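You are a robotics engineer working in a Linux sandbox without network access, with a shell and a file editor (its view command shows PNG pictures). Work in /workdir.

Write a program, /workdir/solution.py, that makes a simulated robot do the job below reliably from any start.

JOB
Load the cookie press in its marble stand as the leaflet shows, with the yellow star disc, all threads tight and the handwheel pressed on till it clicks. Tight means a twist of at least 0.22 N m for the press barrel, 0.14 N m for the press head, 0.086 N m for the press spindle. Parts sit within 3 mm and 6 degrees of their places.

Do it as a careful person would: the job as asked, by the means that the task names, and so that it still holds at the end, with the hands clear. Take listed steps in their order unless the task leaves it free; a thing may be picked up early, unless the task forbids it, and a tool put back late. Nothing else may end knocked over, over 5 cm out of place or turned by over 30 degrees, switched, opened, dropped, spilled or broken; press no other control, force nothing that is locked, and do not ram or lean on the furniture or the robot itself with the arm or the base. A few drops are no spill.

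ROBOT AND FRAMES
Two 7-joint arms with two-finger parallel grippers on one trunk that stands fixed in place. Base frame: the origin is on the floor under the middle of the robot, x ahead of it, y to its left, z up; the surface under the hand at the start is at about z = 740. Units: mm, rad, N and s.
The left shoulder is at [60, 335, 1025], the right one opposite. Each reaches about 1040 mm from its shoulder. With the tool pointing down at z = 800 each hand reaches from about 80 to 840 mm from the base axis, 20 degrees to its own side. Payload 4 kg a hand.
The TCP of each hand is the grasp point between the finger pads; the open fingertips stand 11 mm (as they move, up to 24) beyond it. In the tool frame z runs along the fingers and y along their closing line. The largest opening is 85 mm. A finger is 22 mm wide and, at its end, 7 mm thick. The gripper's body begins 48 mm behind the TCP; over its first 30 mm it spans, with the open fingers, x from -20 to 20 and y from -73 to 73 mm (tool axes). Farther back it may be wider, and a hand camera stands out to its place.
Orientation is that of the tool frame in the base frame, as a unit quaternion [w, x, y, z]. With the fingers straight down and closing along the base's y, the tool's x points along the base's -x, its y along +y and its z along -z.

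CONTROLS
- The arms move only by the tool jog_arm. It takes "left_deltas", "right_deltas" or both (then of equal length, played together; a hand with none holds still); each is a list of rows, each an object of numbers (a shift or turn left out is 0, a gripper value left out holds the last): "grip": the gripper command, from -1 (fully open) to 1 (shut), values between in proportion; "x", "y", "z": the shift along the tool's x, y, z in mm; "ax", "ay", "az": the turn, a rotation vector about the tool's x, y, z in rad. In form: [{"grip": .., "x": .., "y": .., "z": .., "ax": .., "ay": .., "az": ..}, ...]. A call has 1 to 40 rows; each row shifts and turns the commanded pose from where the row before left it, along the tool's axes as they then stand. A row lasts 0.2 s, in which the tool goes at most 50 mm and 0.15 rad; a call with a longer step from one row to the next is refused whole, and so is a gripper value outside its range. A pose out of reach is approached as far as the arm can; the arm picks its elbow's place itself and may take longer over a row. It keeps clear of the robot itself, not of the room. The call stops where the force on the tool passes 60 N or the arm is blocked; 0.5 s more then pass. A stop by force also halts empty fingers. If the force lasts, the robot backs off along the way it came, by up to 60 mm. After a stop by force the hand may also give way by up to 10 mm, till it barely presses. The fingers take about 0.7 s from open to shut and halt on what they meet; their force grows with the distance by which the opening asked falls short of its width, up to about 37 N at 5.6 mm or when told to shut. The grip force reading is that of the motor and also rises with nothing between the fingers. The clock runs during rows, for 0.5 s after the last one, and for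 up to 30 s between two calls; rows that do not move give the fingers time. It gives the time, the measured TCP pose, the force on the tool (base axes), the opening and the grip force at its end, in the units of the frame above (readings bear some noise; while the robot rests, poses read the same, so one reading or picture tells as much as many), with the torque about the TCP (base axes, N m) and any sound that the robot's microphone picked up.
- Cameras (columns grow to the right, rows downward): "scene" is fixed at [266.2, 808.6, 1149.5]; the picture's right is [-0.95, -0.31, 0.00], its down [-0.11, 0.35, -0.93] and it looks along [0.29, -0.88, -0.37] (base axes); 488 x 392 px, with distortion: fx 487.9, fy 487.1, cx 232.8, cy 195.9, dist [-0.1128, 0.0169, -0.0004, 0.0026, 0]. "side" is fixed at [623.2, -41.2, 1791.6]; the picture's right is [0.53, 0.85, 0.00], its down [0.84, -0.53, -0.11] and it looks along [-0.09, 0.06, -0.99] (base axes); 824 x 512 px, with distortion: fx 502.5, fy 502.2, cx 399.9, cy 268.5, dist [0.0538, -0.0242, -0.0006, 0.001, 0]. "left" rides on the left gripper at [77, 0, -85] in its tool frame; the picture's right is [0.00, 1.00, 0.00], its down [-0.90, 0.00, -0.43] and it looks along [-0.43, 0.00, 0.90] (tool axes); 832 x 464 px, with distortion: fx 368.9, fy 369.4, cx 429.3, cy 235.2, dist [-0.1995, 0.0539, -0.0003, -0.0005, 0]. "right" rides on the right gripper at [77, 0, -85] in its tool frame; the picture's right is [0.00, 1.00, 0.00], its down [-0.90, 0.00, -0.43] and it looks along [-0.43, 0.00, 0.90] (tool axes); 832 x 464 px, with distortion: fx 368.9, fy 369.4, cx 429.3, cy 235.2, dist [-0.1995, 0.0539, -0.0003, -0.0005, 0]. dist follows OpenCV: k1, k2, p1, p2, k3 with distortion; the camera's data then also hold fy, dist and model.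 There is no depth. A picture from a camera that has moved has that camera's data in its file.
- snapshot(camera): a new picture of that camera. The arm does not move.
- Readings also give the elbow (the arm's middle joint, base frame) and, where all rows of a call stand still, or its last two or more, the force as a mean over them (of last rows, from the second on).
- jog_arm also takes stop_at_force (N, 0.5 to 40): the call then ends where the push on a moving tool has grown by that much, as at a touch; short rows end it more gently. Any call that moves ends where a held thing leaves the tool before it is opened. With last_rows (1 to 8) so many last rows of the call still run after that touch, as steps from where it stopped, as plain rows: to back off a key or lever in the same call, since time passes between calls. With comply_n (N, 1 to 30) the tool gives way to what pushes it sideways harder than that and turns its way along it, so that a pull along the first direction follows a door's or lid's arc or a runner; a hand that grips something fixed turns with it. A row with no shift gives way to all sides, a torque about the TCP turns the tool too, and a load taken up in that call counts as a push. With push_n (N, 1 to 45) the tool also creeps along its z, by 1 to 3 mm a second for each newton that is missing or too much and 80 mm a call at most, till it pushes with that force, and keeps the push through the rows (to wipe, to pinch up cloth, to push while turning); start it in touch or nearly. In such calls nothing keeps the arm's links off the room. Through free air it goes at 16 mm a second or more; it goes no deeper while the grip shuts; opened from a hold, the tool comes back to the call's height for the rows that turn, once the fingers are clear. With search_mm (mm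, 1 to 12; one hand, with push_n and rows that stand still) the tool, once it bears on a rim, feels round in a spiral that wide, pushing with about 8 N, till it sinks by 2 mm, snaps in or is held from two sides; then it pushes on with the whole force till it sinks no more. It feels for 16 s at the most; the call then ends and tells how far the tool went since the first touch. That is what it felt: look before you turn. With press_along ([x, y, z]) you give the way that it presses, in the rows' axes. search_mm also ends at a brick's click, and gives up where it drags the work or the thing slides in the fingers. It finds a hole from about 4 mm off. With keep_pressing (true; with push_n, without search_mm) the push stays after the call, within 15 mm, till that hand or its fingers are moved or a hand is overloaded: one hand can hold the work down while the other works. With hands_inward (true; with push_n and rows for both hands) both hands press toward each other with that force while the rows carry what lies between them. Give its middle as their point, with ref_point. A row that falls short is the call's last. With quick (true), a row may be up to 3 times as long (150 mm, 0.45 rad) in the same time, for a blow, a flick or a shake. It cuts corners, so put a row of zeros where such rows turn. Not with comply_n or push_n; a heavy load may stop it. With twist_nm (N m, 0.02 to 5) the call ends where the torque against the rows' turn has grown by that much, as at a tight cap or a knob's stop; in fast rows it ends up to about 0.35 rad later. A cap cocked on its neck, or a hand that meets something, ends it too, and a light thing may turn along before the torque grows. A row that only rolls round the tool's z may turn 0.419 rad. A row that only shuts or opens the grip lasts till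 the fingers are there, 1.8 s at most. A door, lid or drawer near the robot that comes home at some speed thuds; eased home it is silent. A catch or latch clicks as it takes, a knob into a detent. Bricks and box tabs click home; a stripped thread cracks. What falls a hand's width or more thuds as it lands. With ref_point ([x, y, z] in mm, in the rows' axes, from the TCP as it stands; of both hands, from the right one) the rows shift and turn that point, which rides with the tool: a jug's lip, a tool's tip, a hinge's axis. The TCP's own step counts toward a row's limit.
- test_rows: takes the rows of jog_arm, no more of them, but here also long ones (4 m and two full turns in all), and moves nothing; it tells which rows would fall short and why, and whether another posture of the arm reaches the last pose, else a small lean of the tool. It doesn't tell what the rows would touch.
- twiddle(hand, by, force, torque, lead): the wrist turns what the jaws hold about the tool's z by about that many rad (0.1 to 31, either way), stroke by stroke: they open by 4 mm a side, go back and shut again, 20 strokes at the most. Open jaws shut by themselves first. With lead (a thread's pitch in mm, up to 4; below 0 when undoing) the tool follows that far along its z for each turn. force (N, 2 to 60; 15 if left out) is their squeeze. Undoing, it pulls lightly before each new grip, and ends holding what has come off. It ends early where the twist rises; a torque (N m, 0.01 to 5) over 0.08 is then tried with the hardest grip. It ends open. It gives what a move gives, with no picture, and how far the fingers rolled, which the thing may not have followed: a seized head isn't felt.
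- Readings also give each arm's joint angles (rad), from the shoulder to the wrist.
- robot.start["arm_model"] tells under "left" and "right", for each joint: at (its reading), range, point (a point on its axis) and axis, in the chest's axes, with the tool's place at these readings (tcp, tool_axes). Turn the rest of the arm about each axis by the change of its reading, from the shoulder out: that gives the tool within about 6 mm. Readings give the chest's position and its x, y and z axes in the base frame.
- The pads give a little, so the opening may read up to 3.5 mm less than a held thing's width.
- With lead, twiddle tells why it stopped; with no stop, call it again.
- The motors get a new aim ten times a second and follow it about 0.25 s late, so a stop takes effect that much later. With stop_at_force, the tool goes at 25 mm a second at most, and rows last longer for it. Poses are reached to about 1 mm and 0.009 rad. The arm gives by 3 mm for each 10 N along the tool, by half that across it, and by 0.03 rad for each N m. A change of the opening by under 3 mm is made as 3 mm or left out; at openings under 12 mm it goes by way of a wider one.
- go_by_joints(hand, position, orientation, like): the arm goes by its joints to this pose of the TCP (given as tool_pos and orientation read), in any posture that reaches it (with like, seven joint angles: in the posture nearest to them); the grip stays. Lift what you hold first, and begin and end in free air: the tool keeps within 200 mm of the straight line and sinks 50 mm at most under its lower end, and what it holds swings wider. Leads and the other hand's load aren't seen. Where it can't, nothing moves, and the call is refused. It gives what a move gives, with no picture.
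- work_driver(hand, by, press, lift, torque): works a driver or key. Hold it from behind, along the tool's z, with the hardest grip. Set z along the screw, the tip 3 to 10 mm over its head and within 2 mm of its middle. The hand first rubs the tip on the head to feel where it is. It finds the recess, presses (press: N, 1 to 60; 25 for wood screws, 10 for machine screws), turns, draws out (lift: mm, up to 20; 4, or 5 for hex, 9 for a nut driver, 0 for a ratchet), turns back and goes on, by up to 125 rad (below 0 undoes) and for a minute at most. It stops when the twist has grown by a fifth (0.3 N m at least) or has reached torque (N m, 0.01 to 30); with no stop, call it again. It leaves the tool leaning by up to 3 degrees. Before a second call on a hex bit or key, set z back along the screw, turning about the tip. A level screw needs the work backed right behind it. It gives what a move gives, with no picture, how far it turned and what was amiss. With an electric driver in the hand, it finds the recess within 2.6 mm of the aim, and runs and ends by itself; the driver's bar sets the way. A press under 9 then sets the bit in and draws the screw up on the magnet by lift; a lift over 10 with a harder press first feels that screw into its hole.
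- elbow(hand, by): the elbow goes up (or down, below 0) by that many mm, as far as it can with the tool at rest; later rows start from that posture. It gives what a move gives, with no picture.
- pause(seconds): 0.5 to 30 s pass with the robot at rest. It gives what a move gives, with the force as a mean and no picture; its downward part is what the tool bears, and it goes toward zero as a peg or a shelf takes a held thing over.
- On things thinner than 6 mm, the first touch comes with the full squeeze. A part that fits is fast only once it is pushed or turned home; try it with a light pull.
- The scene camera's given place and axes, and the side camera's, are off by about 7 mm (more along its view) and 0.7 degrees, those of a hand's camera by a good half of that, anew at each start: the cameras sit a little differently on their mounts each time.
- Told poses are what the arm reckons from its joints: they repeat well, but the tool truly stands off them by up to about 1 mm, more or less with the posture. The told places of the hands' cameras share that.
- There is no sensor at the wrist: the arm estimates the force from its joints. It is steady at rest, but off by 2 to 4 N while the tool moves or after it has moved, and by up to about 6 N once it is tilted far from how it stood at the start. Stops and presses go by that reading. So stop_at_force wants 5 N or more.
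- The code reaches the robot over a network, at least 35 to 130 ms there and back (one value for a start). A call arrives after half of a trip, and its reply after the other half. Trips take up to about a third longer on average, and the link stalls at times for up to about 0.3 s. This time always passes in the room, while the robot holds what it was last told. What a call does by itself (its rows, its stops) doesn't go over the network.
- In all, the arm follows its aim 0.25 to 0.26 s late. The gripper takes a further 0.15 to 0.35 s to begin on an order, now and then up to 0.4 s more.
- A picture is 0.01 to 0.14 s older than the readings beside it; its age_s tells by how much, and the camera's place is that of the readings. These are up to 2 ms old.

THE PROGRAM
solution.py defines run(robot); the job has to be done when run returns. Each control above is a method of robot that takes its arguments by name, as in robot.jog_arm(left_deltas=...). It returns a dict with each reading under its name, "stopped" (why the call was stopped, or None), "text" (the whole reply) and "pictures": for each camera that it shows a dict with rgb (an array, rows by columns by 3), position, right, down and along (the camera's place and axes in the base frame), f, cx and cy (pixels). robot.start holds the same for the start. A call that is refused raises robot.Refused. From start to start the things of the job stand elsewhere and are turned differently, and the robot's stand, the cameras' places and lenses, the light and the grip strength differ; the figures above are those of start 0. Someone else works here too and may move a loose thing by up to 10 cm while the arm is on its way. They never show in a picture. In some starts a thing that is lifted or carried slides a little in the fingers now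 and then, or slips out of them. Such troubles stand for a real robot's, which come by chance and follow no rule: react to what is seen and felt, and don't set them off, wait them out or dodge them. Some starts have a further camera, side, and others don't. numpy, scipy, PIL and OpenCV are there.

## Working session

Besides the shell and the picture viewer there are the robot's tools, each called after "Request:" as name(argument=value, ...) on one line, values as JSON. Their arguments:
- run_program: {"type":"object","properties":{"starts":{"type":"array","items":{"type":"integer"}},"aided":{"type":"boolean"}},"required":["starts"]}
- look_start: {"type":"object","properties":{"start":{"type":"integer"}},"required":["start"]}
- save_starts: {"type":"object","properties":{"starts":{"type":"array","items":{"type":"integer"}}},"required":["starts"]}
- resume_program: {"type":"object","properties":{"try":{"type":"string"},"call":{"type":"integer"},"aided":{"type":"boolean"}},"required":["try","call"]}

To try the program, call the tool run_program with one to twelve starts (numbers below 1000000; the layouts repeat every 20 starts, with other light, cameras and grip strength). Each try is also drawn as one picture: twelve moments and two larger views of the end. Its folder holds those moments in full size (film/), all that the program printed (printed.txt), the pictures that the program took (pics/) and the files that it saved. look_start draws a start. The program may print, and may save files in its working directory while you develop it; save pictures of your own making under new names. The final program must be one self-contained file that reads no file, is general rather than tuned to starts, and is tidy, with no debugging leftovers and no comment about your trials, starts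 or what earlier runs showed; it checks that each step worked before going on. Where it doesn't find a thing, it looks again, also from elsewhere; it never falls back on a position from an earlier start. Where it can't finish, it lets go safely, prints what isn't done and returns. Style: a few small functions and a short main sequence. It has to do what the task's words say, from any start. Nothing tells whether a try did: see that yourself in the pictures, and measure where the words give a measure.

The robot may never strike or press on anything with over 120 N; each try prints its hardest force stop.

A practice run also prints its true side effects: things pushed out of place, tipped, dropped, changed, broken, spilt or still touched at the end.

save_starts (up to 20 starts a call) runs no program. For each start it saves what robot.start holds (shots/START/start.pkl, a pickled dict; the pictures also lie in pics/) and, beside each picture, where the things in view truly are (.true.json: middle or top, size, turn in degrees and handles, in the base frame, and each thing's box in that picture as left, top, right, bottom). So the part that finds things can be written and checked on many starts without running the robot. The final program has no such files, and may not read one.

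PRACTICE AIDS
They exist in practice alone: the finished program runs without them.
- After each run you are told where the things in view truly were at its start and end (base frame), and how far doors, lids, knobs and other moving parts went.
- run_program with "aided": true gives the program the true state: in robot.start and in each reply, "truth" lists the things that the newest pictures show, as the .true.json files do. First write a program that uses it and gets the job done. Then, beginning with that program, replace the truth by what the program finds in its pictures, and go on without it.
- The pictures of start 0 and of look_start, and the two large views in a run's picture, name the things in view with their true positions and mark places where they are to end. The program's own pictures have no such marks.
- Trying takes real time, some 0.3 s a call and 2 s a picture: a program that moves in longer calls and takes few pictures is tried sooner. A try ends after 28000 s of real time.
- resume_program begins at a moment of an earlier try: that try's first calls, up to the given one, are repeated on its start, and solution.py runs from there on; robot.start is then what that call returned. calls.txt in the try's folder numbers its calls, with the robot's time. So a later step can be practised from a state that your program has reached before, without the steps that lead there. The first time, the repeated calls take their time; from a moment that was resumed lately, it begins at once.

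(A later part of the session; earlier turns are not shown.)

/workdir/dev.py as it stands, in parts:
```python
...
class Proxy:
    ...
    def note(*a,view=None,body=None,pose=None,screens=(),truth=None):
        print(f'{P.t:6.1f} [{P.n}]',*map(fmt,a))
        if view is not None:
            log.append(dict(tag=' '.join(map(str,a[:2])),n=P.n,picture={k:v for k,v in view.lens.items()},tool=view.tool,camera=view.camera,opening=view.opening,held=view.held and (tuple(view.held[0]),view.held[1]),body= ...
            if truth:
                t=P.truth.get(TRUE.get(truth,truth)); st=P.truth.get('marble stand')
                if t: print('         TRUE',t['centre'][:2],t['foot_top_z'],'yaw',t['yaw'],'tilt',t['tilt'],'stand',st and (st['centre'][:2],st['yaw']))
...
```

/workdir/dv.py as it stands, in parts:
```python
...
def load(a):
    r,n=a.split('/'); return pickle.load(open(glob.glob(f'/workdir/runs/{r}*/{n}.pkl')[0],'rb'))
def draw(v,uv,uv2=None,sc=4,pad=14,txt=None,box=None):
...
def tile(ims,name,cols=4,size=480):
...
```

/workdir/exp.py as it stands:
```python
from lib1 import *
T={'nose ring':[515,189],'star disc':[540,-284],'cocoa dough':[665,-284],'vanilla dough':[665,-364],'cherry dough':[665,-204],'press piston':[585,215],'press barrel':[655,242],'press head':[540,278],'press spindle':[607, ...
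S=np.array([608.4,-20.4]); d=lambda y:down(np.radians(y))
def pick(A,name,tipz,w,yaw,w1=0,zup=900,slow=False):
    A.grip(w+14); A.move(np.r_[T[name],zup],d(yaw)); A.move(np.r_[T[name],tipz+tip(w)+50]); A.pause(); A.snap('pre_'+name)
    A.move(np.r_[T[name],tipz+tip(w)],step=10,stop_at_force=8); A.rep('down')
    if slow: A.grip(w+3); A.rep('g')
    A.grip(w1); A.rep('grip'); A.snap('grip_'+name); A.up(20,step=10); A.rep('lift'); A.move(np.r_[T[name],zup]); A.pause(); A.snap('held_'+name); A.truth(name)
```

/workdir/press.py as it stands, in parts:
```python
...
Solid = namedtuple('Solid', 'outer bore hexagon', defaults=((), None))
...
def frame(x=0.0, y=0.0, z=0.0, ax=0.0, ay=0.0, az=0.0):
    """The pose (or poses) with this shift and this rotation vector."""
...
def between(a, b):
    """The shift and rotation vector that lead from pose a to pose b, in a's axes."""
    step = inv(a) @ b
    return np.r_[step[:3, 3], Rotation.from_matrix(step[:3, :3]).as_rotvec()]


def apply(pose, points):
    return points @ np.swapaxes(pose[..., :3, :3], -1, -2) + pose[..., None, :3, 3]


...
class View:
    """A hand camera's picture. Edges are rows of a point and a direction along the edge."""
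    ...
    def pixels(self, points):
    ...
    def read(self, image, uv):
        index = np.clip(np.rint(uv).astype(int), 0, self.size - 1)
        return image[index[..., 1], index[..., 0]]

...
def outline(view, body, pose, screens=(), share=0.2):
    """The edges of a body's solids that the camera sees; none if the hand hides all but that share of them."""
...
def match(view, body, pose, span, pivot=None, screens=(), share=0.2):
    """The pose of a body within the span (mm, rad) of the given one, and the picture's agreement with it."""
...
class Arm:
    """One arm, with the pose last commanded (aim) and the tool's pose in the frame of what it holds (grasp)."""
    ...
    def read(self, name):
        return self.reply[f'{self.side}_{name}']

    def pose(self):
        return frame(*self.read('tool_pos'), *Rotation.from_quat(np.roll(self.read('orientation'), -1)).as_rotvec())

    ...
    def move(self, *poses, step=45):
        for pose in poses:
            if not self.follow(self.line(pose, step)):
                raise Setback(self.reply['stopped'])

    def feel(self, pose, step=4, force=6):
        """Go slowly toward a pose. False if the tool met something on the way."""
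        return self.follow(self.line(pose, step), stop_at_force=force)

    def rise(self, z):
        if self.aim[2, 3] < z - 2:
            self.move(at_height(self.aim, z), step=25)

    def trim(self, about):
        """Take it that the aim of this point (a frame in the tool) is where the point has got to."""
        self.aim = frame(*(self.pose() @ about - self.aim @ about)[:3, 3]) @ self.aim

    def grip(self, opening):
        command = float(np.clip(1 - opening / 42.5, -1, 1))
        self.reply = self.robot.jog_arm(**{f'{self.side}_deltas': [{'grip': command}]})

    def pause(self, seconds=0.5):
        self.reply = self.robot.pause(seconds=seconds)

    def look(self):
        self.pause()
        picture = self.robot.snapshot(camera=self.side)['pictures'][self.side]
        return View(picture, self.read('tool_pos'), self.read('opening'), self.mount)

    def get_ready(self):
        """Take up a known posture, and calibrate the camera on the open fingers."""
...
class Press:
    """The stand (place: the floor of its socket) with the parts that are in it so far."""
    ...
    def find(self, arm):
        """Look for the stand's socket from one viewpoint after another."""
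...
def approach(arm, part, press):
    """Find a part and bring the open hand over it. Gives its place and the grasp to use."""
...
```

```bash
cd /workdir && ls runs/010_start7 runs/010_start7/film; ls start0/pics; head -30 runs/010_start7/calls.txt
```

```text
runs/010_start7:
calls.txt
film
film.png
log.pkl
pics
printed.txt
solution.py

runs/010_start7/film:
00_0s.png
01_24s.png
02_41s.png
03_67s.png
04_91s.png
05_109s.png
06_138s.png
07_166s.png
08_208s.png
09_260s.png
10_306s.png
11_377s.png
000_left.json
000_left.png
000_right.json
000_right.png
000_scene.json
000_scene.png
000_side.json
000_side.png
1 1.4 s go_by_joints
2 2.1 s jog_arm
3 3.2 s pause
4 3.3 s snapshot
5 5.2 s go_by_joints
6 6.0 s jog_arm
7 7.1 s pause
8 7.2 s snapshot
9 8.9 s jog_arm
10 10.0 s pause
11 10.1 s snapshot
12 11.9 s jog_arm
13 13.5 s jog_arm
14 14.6 s pause
15 14.7 s snapshot
16 16.4 s jog_arm
17 18.6 s jog_arm
18 23.0 s jog_arm
19 24.0 s pause
20 24.1 s snapshot
21 25.0 s jog_arm
22 27.8 s jog_arm
23 29.6 s jog_arm
24 30.6 s jog_arm
25 32.4 s jog_arm
26 34.8 s jog_arm
27 35.8 s jog_arm
28 36.9 s pause
29 37.0 s snapshot
30 38.5 s jog_arm
```

View /workdir/runs/010_start7/film.png

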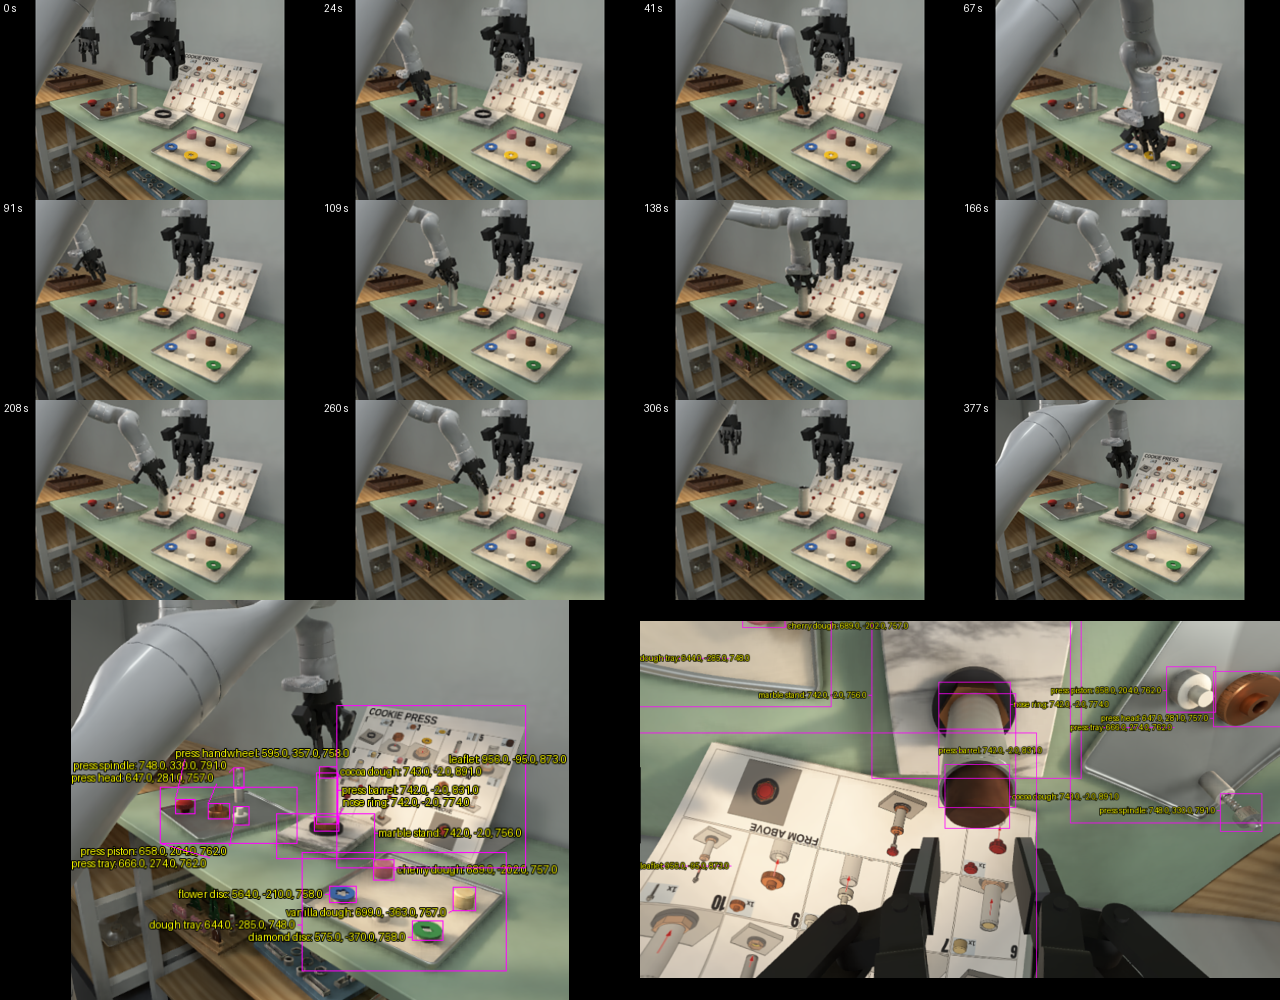

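View /workdir/start0/pics/000_side.png

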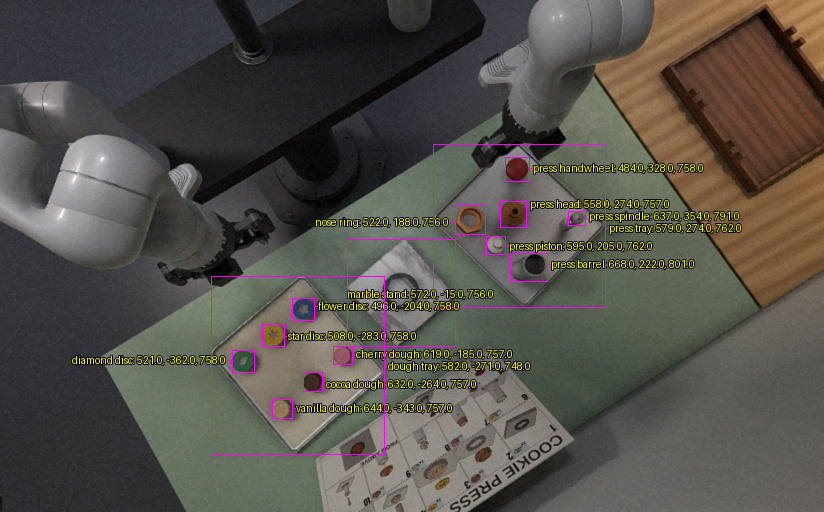

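```bash
cd /workdir && python3 -c "
import pickle,numpy as np
L=pickle.load(open('runs/010_start7/log.pkl','rb'))
for l in L:
    t=l['truth'].get('cocoa dough')
    print(l['tag'],l['n'], t and {k:t[k] for k in t if k not in('box','name')})
"; cat show2.py; sed -n 218,245p runs/010_start7/calls.txt
```

```text
hover nose ring 20 {'centre': [694.0, -282.0, 757.0], 'size': [36.0, 36.0, 26.0], 'yaw': -86.0, 'tilt': 0, 'foot_top_z': [744.0, 770.0]}
held nose ring 29 {'centre': [694.0, -282.0, 757.0], 'size': [36.0, 36.0, 26.0], 'yaw': -86.0, 'tilt': 0, 'foot_top_z': [744.0, 770.0]}
measure press marble stand 29 {'centre': [694.0, -282.0, 757.0], 'size': [36.0, 36.0, 26.0], 'yaw': -86.0, 'tilt': 0, 'foot_top_z': [744.0, 770.0]}
held nose ring 32 {'centre': [694.0, -282.0, 757.0], 'size': [36.0, 36.0, 26.0], 'yaw': -86.0, 'tilt': 0, 'foot_top_z': [744.0, 770.0]}
inspect nose ring 39 {'centre': [694.0, -282.0, 757.0], 'size': [36.0, 36.0, 26.0], 'yaw': -86.0, 'tilt': 0, 'foot_top_z': [744.0, 770.0]}
hover star disc 48 {'centre': [694.0, -282.0, 757.0], 'size': [36.0, 36.0, 26.0], 'yaw': -86.0, 'tilt': 0, 'foot_top_z': [744.0, 770.0]}
held star disc 58 {'centre': [694.0, -282.0, 757.0], 'size': [36.0, 36.0, 26.0], 'yaw': -86.0, 'tilt': 0, 'foot_top_z': [744.0, 770.0]}
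measure press nose ring 58 {'centre': [694.0, -282.0, 757.0], 'size': [36.0, 36.0, 26.0], 'yaw': -86.0, 'tilt': 0, 'foot_top_z': [744.0, 770.0]}
held star disc 61 {'centre': [694.0, -282.0, 757.0], 'size': [36.0, 36.0, 26.0], 'yaw': -86.0, 'tilt': 0, 'foot_top_z': [744.0, 770.0]}
inspect star disc 68 {'centre': [694.0, -282.0, 757.0], 'size': [36.0, 36.0, 26.0], 'yaw': -86.0, 'tilt': 0, 'foot_top_z': [744.0, 770.0]}
hover barrel 77 {'centre': [694.0, -282.0, 757.0], 'size': [36.0, 36.0, 26.0], 'yaw': -86.0, 'tilt': 0, 'foot_top_z': [744.0, 770.0]}
hover barrel 85 {'centre': [694.0, -282.0, 757.0], 'size': [36.0, 36.0, 26.0], 'yaw': -86.0, 'tilt': 0, 'foot_top_z': [744.0, 770.0]}
held barrel 94 {'centre': [694.0, -282.0, 757.0], 'size': [36.0, 36.0, 26.0], 'yaw': -86.0, 'tilt': 0, 'foot_top_z': [744.0, 770.0]}
measure press nose ring 94 {'centre': [694.0, -282.0, 757.0], 'size': [36.0, 36.0, 26.0], 'yaw': -86.0, 'tilt': 0, 'foot_top_z': [744.0, 770.0]}
held barrel 97 {'centre': [694.0, -282.0, 757.0], 'size': [36.0, 36.0, 26.0], 'yaw': -86.0, 'tilt': 0, 'foot_top_z': [744.0, 770.0]}
inspect barrel 211 {'centre': [694.0, -282.0, 757.0], 'size': [36.0, 36.0, 26.0], 'yaw': -86.0, 'tilt': 0, 'foot_top_z': [744.0, 770.0]}
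hover cocoa dough 220 {'centre': [694.0, -282.0, 757.0], 'size': [36.0, 36.0, 26.0], 'yaw': -86.0, 'tilt': 0, 'foot_top_z': [744.0, 770.0]}
held cocoa dough 230 {'centre': [740.0, -3.0, 934.0], 'size': [36.0, 36.0, 26.0], 'yaw': -65.0, 'tilt': 0, 'foot_top_z': [921.0, 947.0]}
measure press barrel 230 {'centre': [740.0, -3.0, 934.0], 'size': [36.0, 36.0, 26.0], 'yaw': -65.0, 'tilt': 0, 'foot_top_z': [921.0, 947.0]}
held cocoa dough 233 {'centre': [737.0, -4.0, 910.0], 'size': [36.0, 36.0, 26.0], 'yaw': -65.0, 'tilt': 1, 'foot_top_z': [896.0, 923.0]}
measure press barrel 240 {'centre': [743.0, -2.0, 891.0], 'size': [36.0, 36.0, 26.0], 'yaw': -65.0, 'tilt': 22, 'foot_top_z': [871.0, 911.0]}
hover vanilla dough 249 {'centre': [743.0, -2.0, 891.0], 'size': [36.0, 36.0, 26.0], 'yaw': -65.0, 'tilt': 22, 'foot_top_z': [871.0, 911.0]}
hover vanilla dough 258 {'centre': [743.0, -2.0, 891.0], 'size': [36.0, 36.0, 26.0], 'yaw': -65.0, 'tilt': 22, 'foot_top_z': [871.0, 911.0]}
held vanilla dough 268 {'centre': [743.0, -2.0, 891.0], 'size': [36.0, 36.0, 26.0], 'yaw': -65.0, 'tilt': 22, 'foot_top_z': [871.0, 911.0]}
import sys,pickle,cv2,numpy as np,glob
# show2.py out cols run/name ...
out=sys.argv[1]; cols=int(sys.argv[2]); ims=[]
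for a in sys.argv[3:]:
    r,n=a.split('/')
    p=pickle.load(open(glob.glob(f'/workdir/runs/{r}*/{n}.pkl')[0],'rb'))
    im=p['rgb'][:,:,::-1].copy()
    im=np.clip(255*(im/np.percentile(im,99.5))**.8,0,255).astype(np.uint8)
    im=im[100:464,230:630]
    im=cv2.resize(im,None,fx=1.25,fy=1.25,interpolation=cv2.INTER_CUBIC)
    cv2.putText(im,n,(5,20),0,0.6,(0,255,255),2); ims.append(im)
while len(ims)%cols: ims.append(ims[0]*0)
cv2.imwrite(f'/workdir/tmp/{out}.png',np.vstack([np.hstack(ims[i:i+cols]) for i in range(0,len(ims),cols)]))
218 312.2 s jog_arm
219 313.3 s pause
220 313.4 s snapshot
221 314.2 s jog_arm
222 316.2 s jog_arm
223 317.4 s jog_arm
224 318.4 s jog_arm
225 319.4 s jog_arm
226 321.4 s jog_arm
227 323.8 s jog_arm
228 324.5 s jog_arm
229 325.6 s pause
230 325.7 s snapshot
231 327.2 s jog_arm
232 328.3 s pause
233 328.4 s snapshot
234 329.4 s jog_arm
235 332.2 s jog_arm
236 333.4 s jog_arm
237 334.3 s jog_arm
238 335.2 s jog_arm
239 336.3 s pause
240 336.4 s snapshot
241 338.1 s jog_arm
242 340.4 s jog_arm
243 341.5 s pause
244 341.6 s snapshot
245 343.2 s jog_arm
```

```bash
cd /workdir && cat > lg.py <<'E'
import pickle,glob,numpy as np,cv2,sys
import press as P, dv
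from numpy.linalg import inv
def logs(run): return pickle.load(open(glob.glob(f'/workdir/runs/{run}*/log.pkl')[0],'rb'))
def view(l):
    v=P.View(l['picture'],l['tool'][:3,3],l['opening'],inv(l['tool'])@l['camera'])
    if l.get('held'): v.held=(P.Solid(*l['held'][0]),l['held'][1])
    return v
def body(l): return [P.Solid(*b) for b in l['body']]
def screens(l): return [P.Solid(*b) for b in l['screens']]
def pic(l,pose2=None,size=480,pad=25):
    v=view(l); b=body(l)
    if not b: return cv2.resize(v.lens['rgb'][:,:,::-1],None,fx=size/832,fy=size/832)
    e=P.outline(v,b,l['pose'],screens(l),0.0)
    if e is None: e=np.array([[0,0,0,1,0,0.],[20,20,20,1,0,0],[-20,-20,0,1,0,0]])
    uv=v.pixels(P.apply(l['pose'],e[:,:3])); uv2=None
    if pose2 is not None:
        e2=P.outline(v,b,pose2,screens(l),0.0); uv2=v.pixels(P.apply(pose2,e2[:,:3]))
    sc=l['score']
    return dv.draw(v,uv[::2],None if uv2 is None else uv2[::2],sc=size,pad=pad,txt=f"{l['n']} {l['tag']} {sc if isinstance(sc,str) else round(float(sc),2)}")
if __name__=='__main__':
    L=logs(sys.argv[1]); ns=sys.argv[2:]
    ims=[pic(l) for l in L if not ns or any(str(l['n'])==n or (not n.isdigit() and n in l['tag']) for n in ns)]
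    dv.tile(ims,'lg',cols=min(4,len(ims)),size=400 if len(ims)>6 else 480)
E
python3 lg.py 010 220 230 233 240 268
```

```text
(no output)
```

View /workdir/tmp/lg.png

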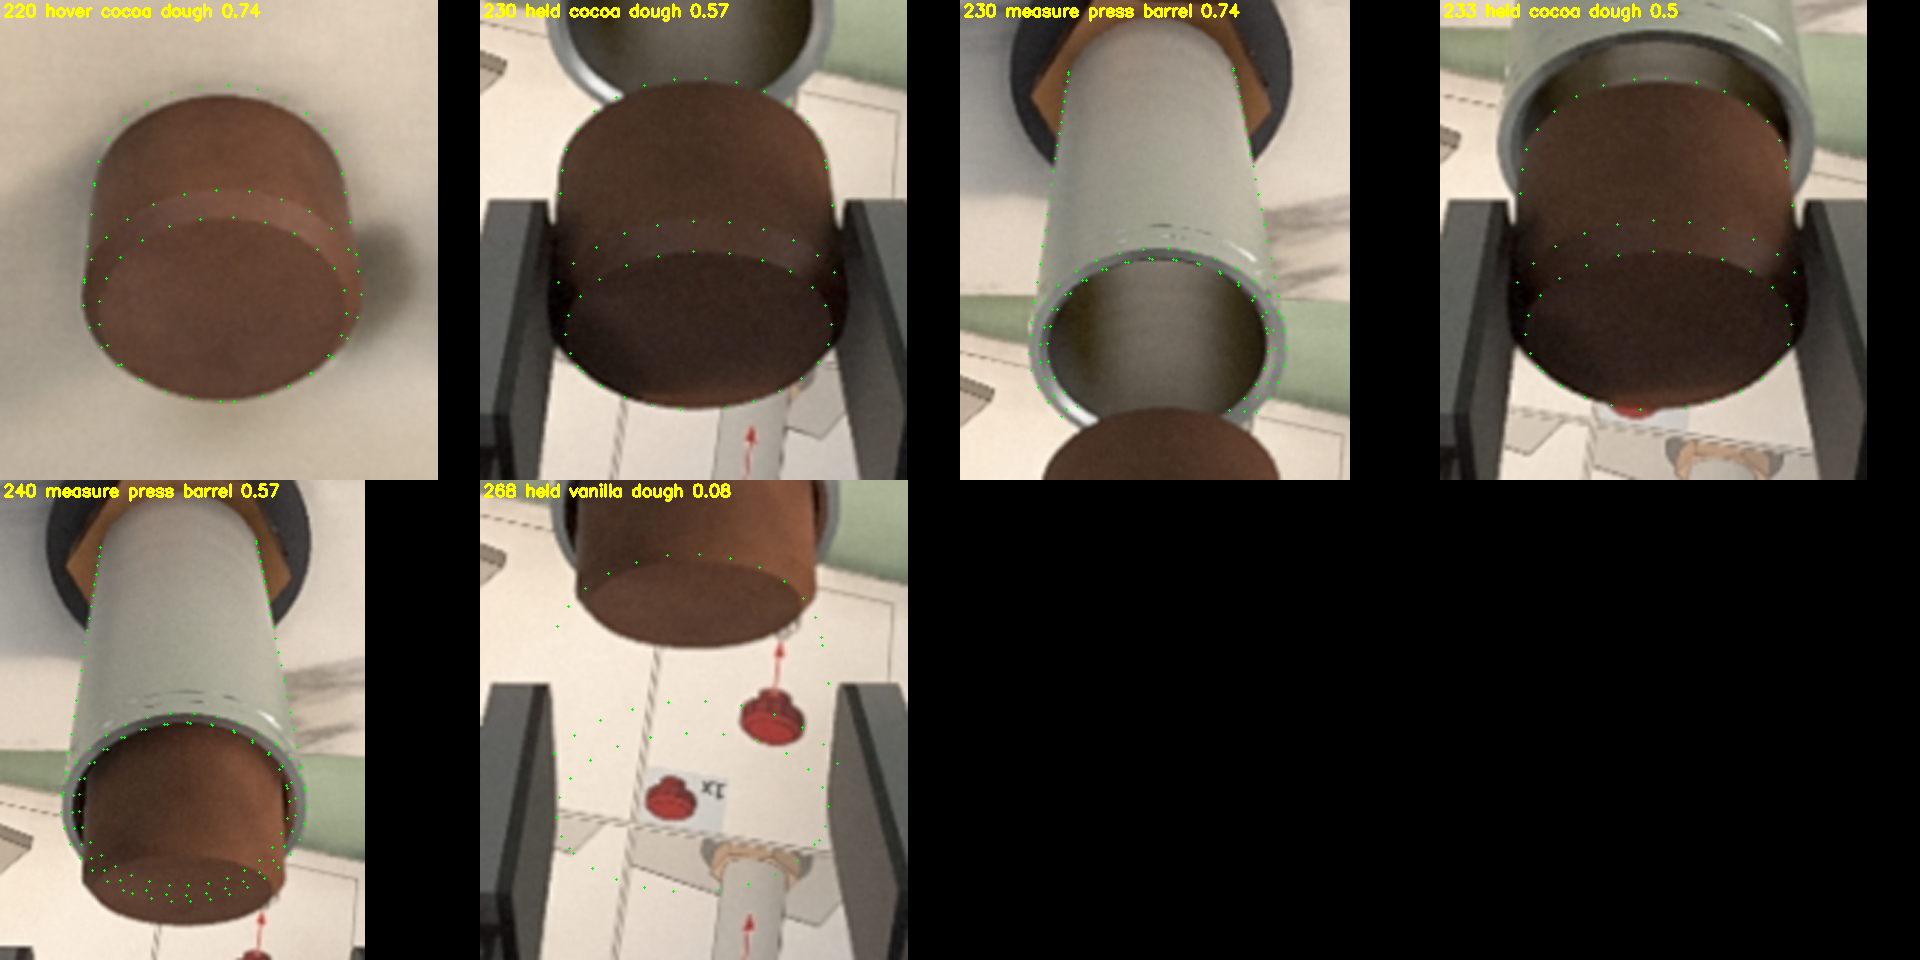

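```bash
cd /workdir && cat t_prof.py; cat > solution.py <<'E'
import sys; sys.path.insert(0,'/workdir')
import dev, press as P, numpy as np
def main(robot):
    arm=P.Arm(robot,'right'); arm.get_ready(); press=P.Press(); press.find(arm)
    for part,asks in ((P.COCOA,(34,33,32)),(P.VANILLA,(34,33,32,31,30)),(P.CHERRY,(34,32,30,29,28))):
        place,grasp=P.approach(arm,part,press)
        arm.move(P.frame(z=27)@place@grasp); arm.trim(np.eye(4)); arm.feel(place@grasp,force=8)
        v=arm.look(); p,s=P.match(v,[part.solid],place,(4,4,.05,0,0,0)); P.note('around',part.name,P.between(place,p),s,view=v,body=[part.solid],pose=p)
        for a in asks:
            arm.grip(40); o=arm.read('opening'),arm.read('finger_force'); arm.grip(a); r=arm.read('opening'),arm.read('finger_force'); arm.pause(1)
            print(part.name,'pre',o,'ask',a,r,arm.read('opening'),arm.read('finger_force'))
        v=arm.look(); p,s=P.match(v,[part.solid],place,(4,4,.05,0,0,0)); P.note('closed',part.name,P.between(place,p),s,view=v,body=[part.solid],pose=p)
        arm.aim=arm.pose(); low=arm.aim
        arm.move(P.frame(z=60)@low,step=10)
        v=arm.look(); p,s=P.match(v,[part.solid],P.frame(z=60)@place,(4,4,3,0,0,0)); P.note('lifted',part.name,P.between(P.frame(z=60)@place,p),s,arm.read('opening'),view=v,body=[part.solid],pose=p,truth=part.name)
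        arm.move(low,step=10); arm.grip(55); arm.rise(900)
def run(robot): dev.run(robot,main)
E
```

```text
from vis import *; from dv import *; from shapes import SH
import time,sys
from exp import T
M=pickle.load(open('tmp/mount2.pkl','rb'))
def V(a,h):
    p=load(a); return View(p,p['pose'][0],p.get('opening',85),M[h])
def hand(a):
    p=load(a); q=p['pose'][0]; return q
L=[('ring','005','nose ring','left',744,['003/ring','003/head'],['005/look_ring']),('disc','006','star disc','right',756,['003/disc','003/disc2'],['006/look_disc']),
('barrel','006','press barrel','left',744,['003/barrel','003/spindle'],['006/look_barrel']),('dough','007','cocoa dough','right',744,['003/dough'],['007/look_cocoa dough']),('dough','007','vanilla dough','right',744,['007/pre_cocoa dough'],['007/look_vanilla dough']),
('piston','007','press piston','left',744,['003/ring','003/head','005/pre_nose ring'],['007/look_piston']),('head','007','press head','left',744,['003/head','007/pre_press piston'],['007/look_head']),('spindle','007','press spindle','left',744,['003/spindle','003/spindle2'],['007/look_spindle']),('wheel','008','press handwheel','left',744,['003/wheel','003/wheel2'],['008/look_wheel']),
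('holder','007','press spindle','left',744,['003/spindle','003/spindle2','007/held_press spindle'],[])]
ims=[]
for sh,r,n,h,z,more,held in L:
    if len(sys.argv)>1 and sh not in sys.argv: continue
    S=SH[sh]; hx=.55*bool(S.hexagon); obs=[]
    oth=lambda p:[(SH['holder'],p)] if sh=='spindle' else []
    for a in [f'{r}/pre_{n}']+more:
        v=V(a,h); p0=frame(*T[n],z); p,sc=match(v,S,p0,(3,3,0,0,0,hx),others=oth(p0)); obs.append([v,p,outline(v,S,p,oth(p))])
    if sh!='holder':
        g=inv(V(f'{r}/grip_{n}',h).tool)@obs[0][1]
        for a in [f'{r}/grip_{n}',f'{r}/held_{n}']+held:
            v=V(a,h); p,sc=match(v,S,v.tool@g,(2,2,0,0,0,hx/20),pivot=v.tool); obs.append([v,p,outline(v,S,p)])
    verts=np.array(list(S.outer)+list(S.bore),float); no=len(S.outer)
    def assign(E):
        idx=[];rd=[]
        for e in E:
            rr=np.hypot(e[0],e[1]); fl=max(abs(e[0]),.5*abs(e[0])+.866*abs(e[1]))
            d=[abs((fl if (S.hexagon=='outer' and i<no) else rr)-a)+abs(e[2]-b) for i,(a,b) in enumerate(verts)]
            i=int(np.argmin(d)); idx.append(i if d[i]<.05 else -1); rd.append([e[0]/verts[i,0],e[1]/verts[i,0],0])
        return np.array(idx),np.array(rd)
    A=[assign(o[2]) for o in obs]; x=np.zeros(2*len(verts)+2*len(obs)); nv=len(verts)
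    def edges(x,k):
        E=obs[k][2].copy(); idx,rd=A[k]; d=np.vstack([x[:2*nv].reshape(-1,2),[0,0]])[idx]
        E[:,:3]+=rd*d[:,:1]; E[:,2]+=d[:,1]; E[:,:2]+=x[2*nv+2*k:][:2]; return E
    pri=np.r_[np.c_[np.full(nv,.2),np.where((verts[:,1]==0)|(verts[:,1]==verts[:,1].max())&(sh!='wheel'),30,.2)].ravel(),np.full(2*len(obs),.05)]
    for reach in(3,2.5,2,1.5,1.5,1.5):
        F=[o[0].snap(edges(x,k),o[1],reach) for k,o in enumerate(obs)]
        res=lambda x:np.concatenate([((o[0].pixels(apply(o[1],edges(x,k)[:,:3]))-F[k][0])*F[k][1]).sum(1)*F[k][2] for k,o in enumerate(obs)]+[x*pri])
        x=least_squares(res,x,loss='soft_l1',f_scale=.3).x
    print(n,sh,(verts+x[:2*nv].reshape(-1,2)).round(2).tolist()); print('    xy',[tuple((o[1]@np.r_[x[2*nv+2*k:][:2],0,1])[:2].round(1)) for k,o in enumerate(obs)][:len(more)+2],T[n])
    for k,o in enumerate(obs):
        if k in(1,2,len(obs)-1): ims.append(draw(o[0],o[0].pixels(apply(o[1],edges(x,k)[:,:3])),sc=480,txt=n))
tile(ims,'a',cols=3 if len(sys.argv)>1 else 6,size=480)
```

Request:
run_program(starts=[7,4], aided=true)

```text
start 7: the program ran to its end; ended at 36 s after 31 calls; force stops 0; side effects: press cocoa broken; picture: runs/011_start7/film.png
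truly, at the start (base frame, mm): marble stand middle [742.0, -2.0, 756.0], turned -167.0 degrees; nose ring middle [584.0, 212.0, 756.0], turned -96.0 degrees; star disc middle [569.0, -290.0, 758.0], turned -86.0 degrees; cocoa dough middle [694.0, -282.0, 757.0], turned -86.0 degrees; vanilla dough middle [699.0, -362.0, 757.0], turned -86.0 degrees; cherry dough middle [689.0, -202.0, 757.0], turned -86.0 degrees; press piston middle [658.0, 204.0, 762.0], turned -96.0 degrees; press barrel middle [733.0, 196.0, 801.0], turned -96.0 degrees; press head middle [647.0, 281.0, 757.0], turned -96.0 degrees; press spindle middle [748.0, 330.0, 791.0], turned -96.0 degrees; press handwheel middle [595.0, 357.0, 758.0], turned -96.0 degrees; flower disc middle [564.0, -210.0, 758.0], turned -86.0 degrees; press tray middle [666.0, 274.0, 762.0], turned -96.0 degrees; diamond disc middle [575.0, -370.0, 758.0], turned -86.0 degrees; dough tray middle [644.0, -285.0, 748.0], turned -86.0 degrees
truly, at the end (base frame, mm): marble stand middle [742.0, -2.0, 756.0], turned -167.0 degrees; nose ring middle [584.0, 212.0, 756.0], turned -96.0 degrees; star disc middle [569.0, -290.0, 758.0], turned -86.0 degrees; cocoa dough middle [695.0, -282.0, 757.0], turned -86.0 degrees; vanilla dough middle [699.0, -362.0, 757.0], turned -86.0 degrees; cherry dough middle [689.0, -202.0, 757.0], turned -86.0 degrees; press piston middle [658.0, 204.0, 762.0], turned -96.0 degrees; press barrel middle [733.0, 196.0, 801.0], turned -96.0 degrees; press head middle [647.0, 281.0, 757.0], turned -96.0 degrees; press spindle middle [748.0, 330.0, 791.0], turned -96.0 degrees; press handwheel middle [595.0, 357.0, 758.0], turned -96.0 degrees; dough tray middle [644.0, -285.0, 748.0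], turned -86.0 degrees; flower disc middle [564.0, -210.0, 758.0], turned -86.0 degrees; diamond disc middle [575.0, -370.0, 758.0], turned -86.0 degrees; press tray middle [666.0, 274.0, 762.0], turned -96.0 degrees; leaflet middle [956.0, -95.0, 873.0], turned -91.0 degrees
   3.5 [4] calibrate right [-3.84 -1.48 1.47 | -0.52 0.39 -0.15] 0.92
   6.5 [7] find stand (743.5 -2.5 760.6 yaw -16.7) 0.81
  10.2 [10] scan cocoa dough 0 (694.9 -282.3 742.9 yaw 0.0) 0.79
  18.6 [15] hover cocoa dough [-1.03 0.07 0.33 | -0.00 0.00 -0.00] 0.76
  22.6 [19] around cocoa dough [0.39 -0.09 0.01 | 0.00 0.00 -0.00] 0.73
cocoa dough pre (40.6, 0.0) ask 34 (34.3, 0.7) 34.3 0.2
cocoa dough pre (40.6, 0.1) ask 33 (31.6, 3.9) 31.6 2.7
cocoa dough pre (40.6, 0.0) ask 32 (26.9, 24.0) 32.0 0.0
  35.6 [30] closed cocoa dough [1.05 0.85 -0.00 | -0.00 0.00 0.00] 0.48
      [31] jog_arm: stopped in row 1 (right hand): the held thing left the tool; the commanded pose is now the measured one
Traceback (most recent call last):
  File "/workdir/dev.py", line 30, in run
    try: (main or press.run)(P)
         ~~~~~~~~~~~~~~~~~~~^^^
  File "solution.py", line 14, in main
    arm.move(P.frame(z=60)@low,step=10)
    ~~~~~~~~^^^^^^^^^^^^^^^^^^^^^^^^^^^
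  File "/workdir/press.py", line 383, in move
    raise Setback(self.reply['stopped'])
press.Setback: stopped in row 1 (right hand): the held thing left the tool; the commanded pose is now the measured one

start 4: the program ran to its end; ended at 130 s after 106 calls; force stops 0; side effects: none; picture: runs/011_start4/film.png
truly, at the start (base frame, mm): marble stand middle [507.0, -9.0, 756.0], turned 103.0 degrees; nose ring middle [506.0, 169.0, 756.0], turned -92.0 degrees; star disc middle [518.0, -305.0, 758.0], turned -80.0 degrees; cocoa dough middle [641.0, -283.0, 757.0], turned -80.0 degrees; vanilla dough middle [655.0, -362.0, 757.0], turned -80.0 degrees; cherry dough middle [627.0, -204.0, 757.0], turned -80.0 degrees; press piston middle [581.0, 167.0, 762.0], turned -92.0 degrees; press barrel middle [655.0, 164.0, 801.0], turned -92.0 degrees; press head middle [563.0, 242.0, 757.0], turned -92.0 degrees; press spindle middle [660.0, 299.0, 791.0], turned -92.0 degrees; press handwheel middle [506.0, 314.0, 758.0], turned -92.0 degrees; press tray middle [583.0, 236.0, 762.0], turned -92.0 degrees; flower disc middle [504.0, -226.0, 758.0], turned -80.0 degrees; dough tray middle [592.0, -292.0, 748.0], turned -80.0 degrees; diamond disc middle [532.0, -384.0, 758.0], turned -80.0 degrees
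truly, at the end (base frame, mm): marble stand middle [507.0, -9.0, 756.0], turned 103.0 degrees; nose ring middle [506.0, 169.0, 756.0], turned -92.0 degrees; star disc middle [518.0, -305.0, 758.0], turned -80.0 degrees; cocoa dough middle [642.0, -284.0, 757.0], turned -83.0 degrees; vanilla dough middle [655.0, -362.0, 757.0], turned -80.0 degrees; cherry dough middle [627.0, -204.0, 757.0], turned -78.0 degrees; press piston middle [581.0, 167.0, 762.0], turned -92.0 degrees; press barrel middle [655.0, 164.0, 801.0], turned -92.0 degrees; press head middle [563.0, 242.0, 757.0], turned -92.0 degrees; press spindle middle [660.0, 299.0, 791.0], turned -92.0 degrees; press handwheel middle [506.0, 314.0, 758.0], turned -92.0 degrees; dough tray middle [592.0, -292.0, 748.0], turned -80.0 degrees; flower disc middle [504.0, -226.0, 758.0], turned -80.0 degrees; diamond disc middle [532.0, -384.0, 758.0], turned -80.0 degrees; leaflet middle [861.0, -87.0, 873.0], turned -90.0 degrees; press tray middle [583.0, 236.0, 762.0], turned -92.0 degrees
   4.7 [4] calibrate right [1.76 3.75 1.08 | -0.30 -0.03 0.63] 0.92
   7.5 [7] find stand (507.5 -9.2 760.8 yaw 13.1) 0.84
  10.6 [10] scan cocoa dough 0 (642.1 -283.0 743.9 yaw -0.0) 0.75
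  18.9 [15] hover cocoa dough [-0.52 -0.30 0.16 | -0.00 -0.00 -0.00] 0.74
  22.8 [19] around cocoa dough [0.03 -0.03 0.00 | 0.00 0.00 -0.00] 0.75
cocoa dough pre (40.4, 0.1) ask 34 (34.4, 0.7) 34.4 0.7
cocoa dough pre (40.4, 0.0) ask 33 (32.4, 8.6) 33.6 1.0
cocoa dough pre (40.4, 0.0) ask 32 (32.4, 2.0) 32.4 2.1
  35.2 [30] closed cocoa dough [0.85 1.05 0.00 | 0.00 -0.00 -0.00] 0.55
  38.4 [33] lifted cocoa dough [3.12 0.29 -3.30 | 0.00 -0.00 0.00] 0.61 32.40
         TRUE [642.0, -283.0] [804.0, 830.0] yaw -81.0 tilt 0 stand ([507.0, -9.0], 103.0)
  45.6 [39] scan vanilla dough 0 (655.9 -361.9 742.8 yaw 0.0) 0.70
  53.4 [44] hover vanilla dough [-0.37 0.04 0.22 | 0.00 -0.00 -0.00] 0.75
  57.2 [48] around vanilla dough [-0.16 -0.09 0.01 | 0.00 -0.00 -0.00] 0.74
      [50] jog_arm: stopped in row 1 (right hand): the held thing left the tool; the commanded pose is now the measured one
vanilla dough pre (40.4, 0.1) ask 34 (34.4, 0.4) 34.4 0.1
vanilla dough pre (40.0, 0.1) ask 33 (34.0, 1.1) 33.6 1.1
vanilla dough pre (40.8, 0.0) ask 32 (32.8, 2.6) 32.8 2.3
      [59] jog_arm: stopped in row 1 (right hand): the held thing left the tool; the commanded pose is now the measured one
vanilla dough pre (40.4, 0.0) ask 31 (34.0, 0.0) 32.0 1.9
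vanilla dough pre (39.6, 0.0) ask 30 (31.2, 2.9) 31.2 2.7
  80.5 [65] closed vanilla dough [0.52 1.11 0.00 | 0.00 -0.00 -0.00] 0.51
  83.6 [68] lifted vanilla dough [2.69 1.16 -3.12 | 0.00 -0.00 0.00] 0.50 31.20
         TRUE [656.0, -362.0] [803.0, 829.0] yaw -80.0 tilt 0 stand ([507.0, -9.0], 103.0)
  90.9 [74] scan cherry dough 0 (627.8 -204.4 745.0 yaw -0.0) 0.78
  98.3 [79] hover cherry dough [-0.47 0.10 0.49 | -0.00 -0.00 -0.00] 0.75
 102.2 [83] around cherry dough [-0.05 0.01 0.00 | 0.00 -0.00 -0.00] 0.67
cherry dough pre (40.0, 0.1) ask 34 (34.4, 1.0) 34.4 0.4
cherry dough pre (40.0, 0.0) ask 32 (32.8, 2.2) 32.8 1.6
cherry dough pre (40.0, 0.0) ask 30 (31.2, 3.3) 31.6 3.7
cherry dough pre (40.0, 0.0) ask 29 (30.8, 4.0) 30.8 3.9
cherry dough pre (40.4, 0.0) ask 28 (30.0, 5.5) 30.0 5.6
 122.2 [100] closed cherry dough [0.35 1.82 -0.00 | 0.00 -0.00 -0.00] 0.53
 125.3 [103] lifted cherry dough [1.78 1.09 -2.45 | 0.00 -0.00 0.00] 0.50 30.00
         TRUE [627.0, -205.0] [803.0, 829.0] yaw -78.0 tilt 0 stand ([507.0, -9.0], 103.0)
```

```bash
cd /workdir && sed -n 18,31p runs/011_start7/calls.txt | awk '{printf "%s %s %s (%.1f); ", $1,$2,$4,$2-p; p=$2}'; echo; echo; sed -n '18,30p;48,65p;83,100p' runs/011_start4/calls.txt | awk '{printf "%s %s %s (%.1f); ", $1,$2,$4,$2-p; p=$2}'; grep -n "dough" runs/007_start2/printed.txt | head -30
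```

```text
18 22.6 pause (22.6); 19 22.7 snapshot (0.1); 20 23.9 jog_arm (1.2); 21 25.1 jog_arm (1.2); 22 26.7 pause (1.6); 23 27.9 jog_arm (1.2); 24 29.1 jog_arm (1.2); 25 30.6 pause (1.5); 26 31.8 jog_arm (1.2); 27 33.0 jog_arm (1.2); 28 34.6 pause (1.6); 29 35.6 pause (1.0); 30 35.7 snapshot (0.1); 31 36.4 jog_arm (0.7); 

18 22.8 pause (22.8); 19 22.8 snapshot (0.0); 20 24.0 jog_arm (1.2); 21 25.4 jog_arm (1.4); 22 26.9 pause (1.5); 23 27.9 jog_arm (1.0); 24 29.0 jog_arm (1.1); 25 30.6 pause (1.6); 26 31.5 jog_arm (0.9); 27 32.6 jog_arm (1.1); 28 34.2 pause (1.6); 29 35.2 pause (1.0); 30 35.3 snapshot (0.1); 48 57.3 snapshot (22.0); 49 58.5 jog_arm (1.2); 50 60.4 jog_arm (1.9); 51 62.0 pause (1.6); 52 62.9 jog_arm (0.9); 53 63.8 jog_arm (0.9); 54 65.4 pause (1.6); 55 66.5 jog_arm (1.1); 56 67.7 jog_arm (1.2); 57 69.2 pause (1.5); 58 70.4 jog_arm (1.2); 59 73.3 jog_arm (2.9); 60 74.8 pause (1.5); 61 76.7 jog_arm (1.9); 62 77.9 jog_arm (1.2); 63 79.4 pause (1.5); 64 80.5 pause (1.1); 65 80.5 snapshot (0.0); 83 102.2 snapshot (21.7); 84 103.4 jog_arm (1.2); 85 104.5 jog_arm (1.1); 86 106.1 pause (1.6); 87 107.2 jog_arm (1.1); 88 108.2 jog_arm (1.0); 89 109.7 pause (1.5); 90 110.9 jog_arm (1.2); 91 112.0 jog_arm (1.1); 92 113.6 pause (1.6); 93 114.6 jog_arm (1.0); 94 115.8 jog_arm (1.2); 95 117.3 pause (1.5); 96 118.4 jog_arm (1.1); 97 119.6 jog_arm (1.2); 98 121.1 pause (1.5); 99 122.2 pause (1.1); 100 122.2 snapshot (0.0); 8:    TRUTH {'name': 'cocoa dough', 'centre': [665.0, -285.0, 934.0], 'size': [36.0, 36.0, 26.0], 'yaw': -90.0, 'tilt': 0, 'foot_top_z': [921.0, 947.0]}
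12:    TRUTH {'name': 'cocoa dough', 'centre': [609.0, -21.0, 787.0], 'size': [36.0, 36.0, 26.0], 'yaw': -89.0, 'tilt': 0, 'foot_top_z': [774.0, 800.0]}
17:    TRUTH {'name': 'vanilla dough', 'centre': [665.0, -364.0, 935.0], 'size': [36.0, 36.0, 26.0], 'yaw': -90.0, 'tilt': 0, 'foot_top_z': [922.0, 948.0]}
21:    TRUTH {'name': 'vanilla dough', 'centre': [609.0, -20.0, 813.0], 'size': [36.0, 36.0, 26.0], 'yaw': -89.0, 'tilt': 0, 'foot_top_z': [800.0, 826.0]}
26:    TRUTH {'name': 'cherry dough', 'centre': [665.0, -204.0, 934.0], 'size': [36.0, 36.0, 26.0], 'yaw': -90.0, 'tilt': 0, 'foot_top_z': [921.0, 947.0]}
30:    TRUTH {'name': 'cherry dough', 'centre': [608.0, -19.0, 839.0], 'size': [36.0, 36.0, 26.0], 'yaw': -89.0, 'tilt': 0, 'foot_top_z': [826.0, 852.0]}
```

```bash
cd /workdir && cat > solution.py <<'E'
import sys; sys.path.insert(0,'/workdir')
import dev, press as P, numpy as np
def g(o): return float(1-o/42.5)
def series(robot,rows,n=8):
    r=robot.r.jog_arm(right_deltas=rows); t0=series.t; out=[(r['time']-t0,r['right_opening'],r['right_finger_force'])]; st=r['stopped']
    for i in range(n):
        r=robot.r.test_rows(right_deltas=[{'z':0.1}])
        if 'right_opening' not in r: r=robot.r.pause(seconds=0.5)
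        out.append((r['time']-t0,r['right_opening'],r['right_finger_force']))
    series.t=r['time']
    return ' '.join('%.1f:%.1f/%.1f'%o for o in out)+(' STOP' if st else '')
def main(robot):
    arm=P.Arm(robot,'right'); arm.get_ready(); press=P.Press(); press.find(arm)
    r=robot.r.test_rows(right_deltas=[{'z':0.1}]); print(r.keys()); n=8 if 'right_opening' in r else 2
    series.t=0
    for i in range(12):
        series(robot,[{'grip':g(40)}],0); print('air',series(robot,[{'grip':g(32)}],n))
    for part,rows in ((P.COCOA,[{'grip':g(32)}]),(P.VANILLA,[{'grip':g(32),'z':0.01},{'z':-0.01}]),(P.CHERRY,[{'grip':g(38.2)},{},{},{'grip':g(35.1)},{},{},{'grip':g(32)},{},{}])):
        place,grasp=P.approach(arm,part,press)
        arm.move(P.frame(z=27)@place@grasp); arm.trim(np.eye(4)); arm.feel(place@grasp,force=8)
        for i in range(14):
            a=series(robot,[{'grip':g(41.5)}],0); print(part.name,a,'|',series(robot,rows,n))
        arm.grip(55); arm.aim=arm.pose(); arm.rise(900)
def run(robot): dev.run(robot,main)
E
```

```text
(no output)
```

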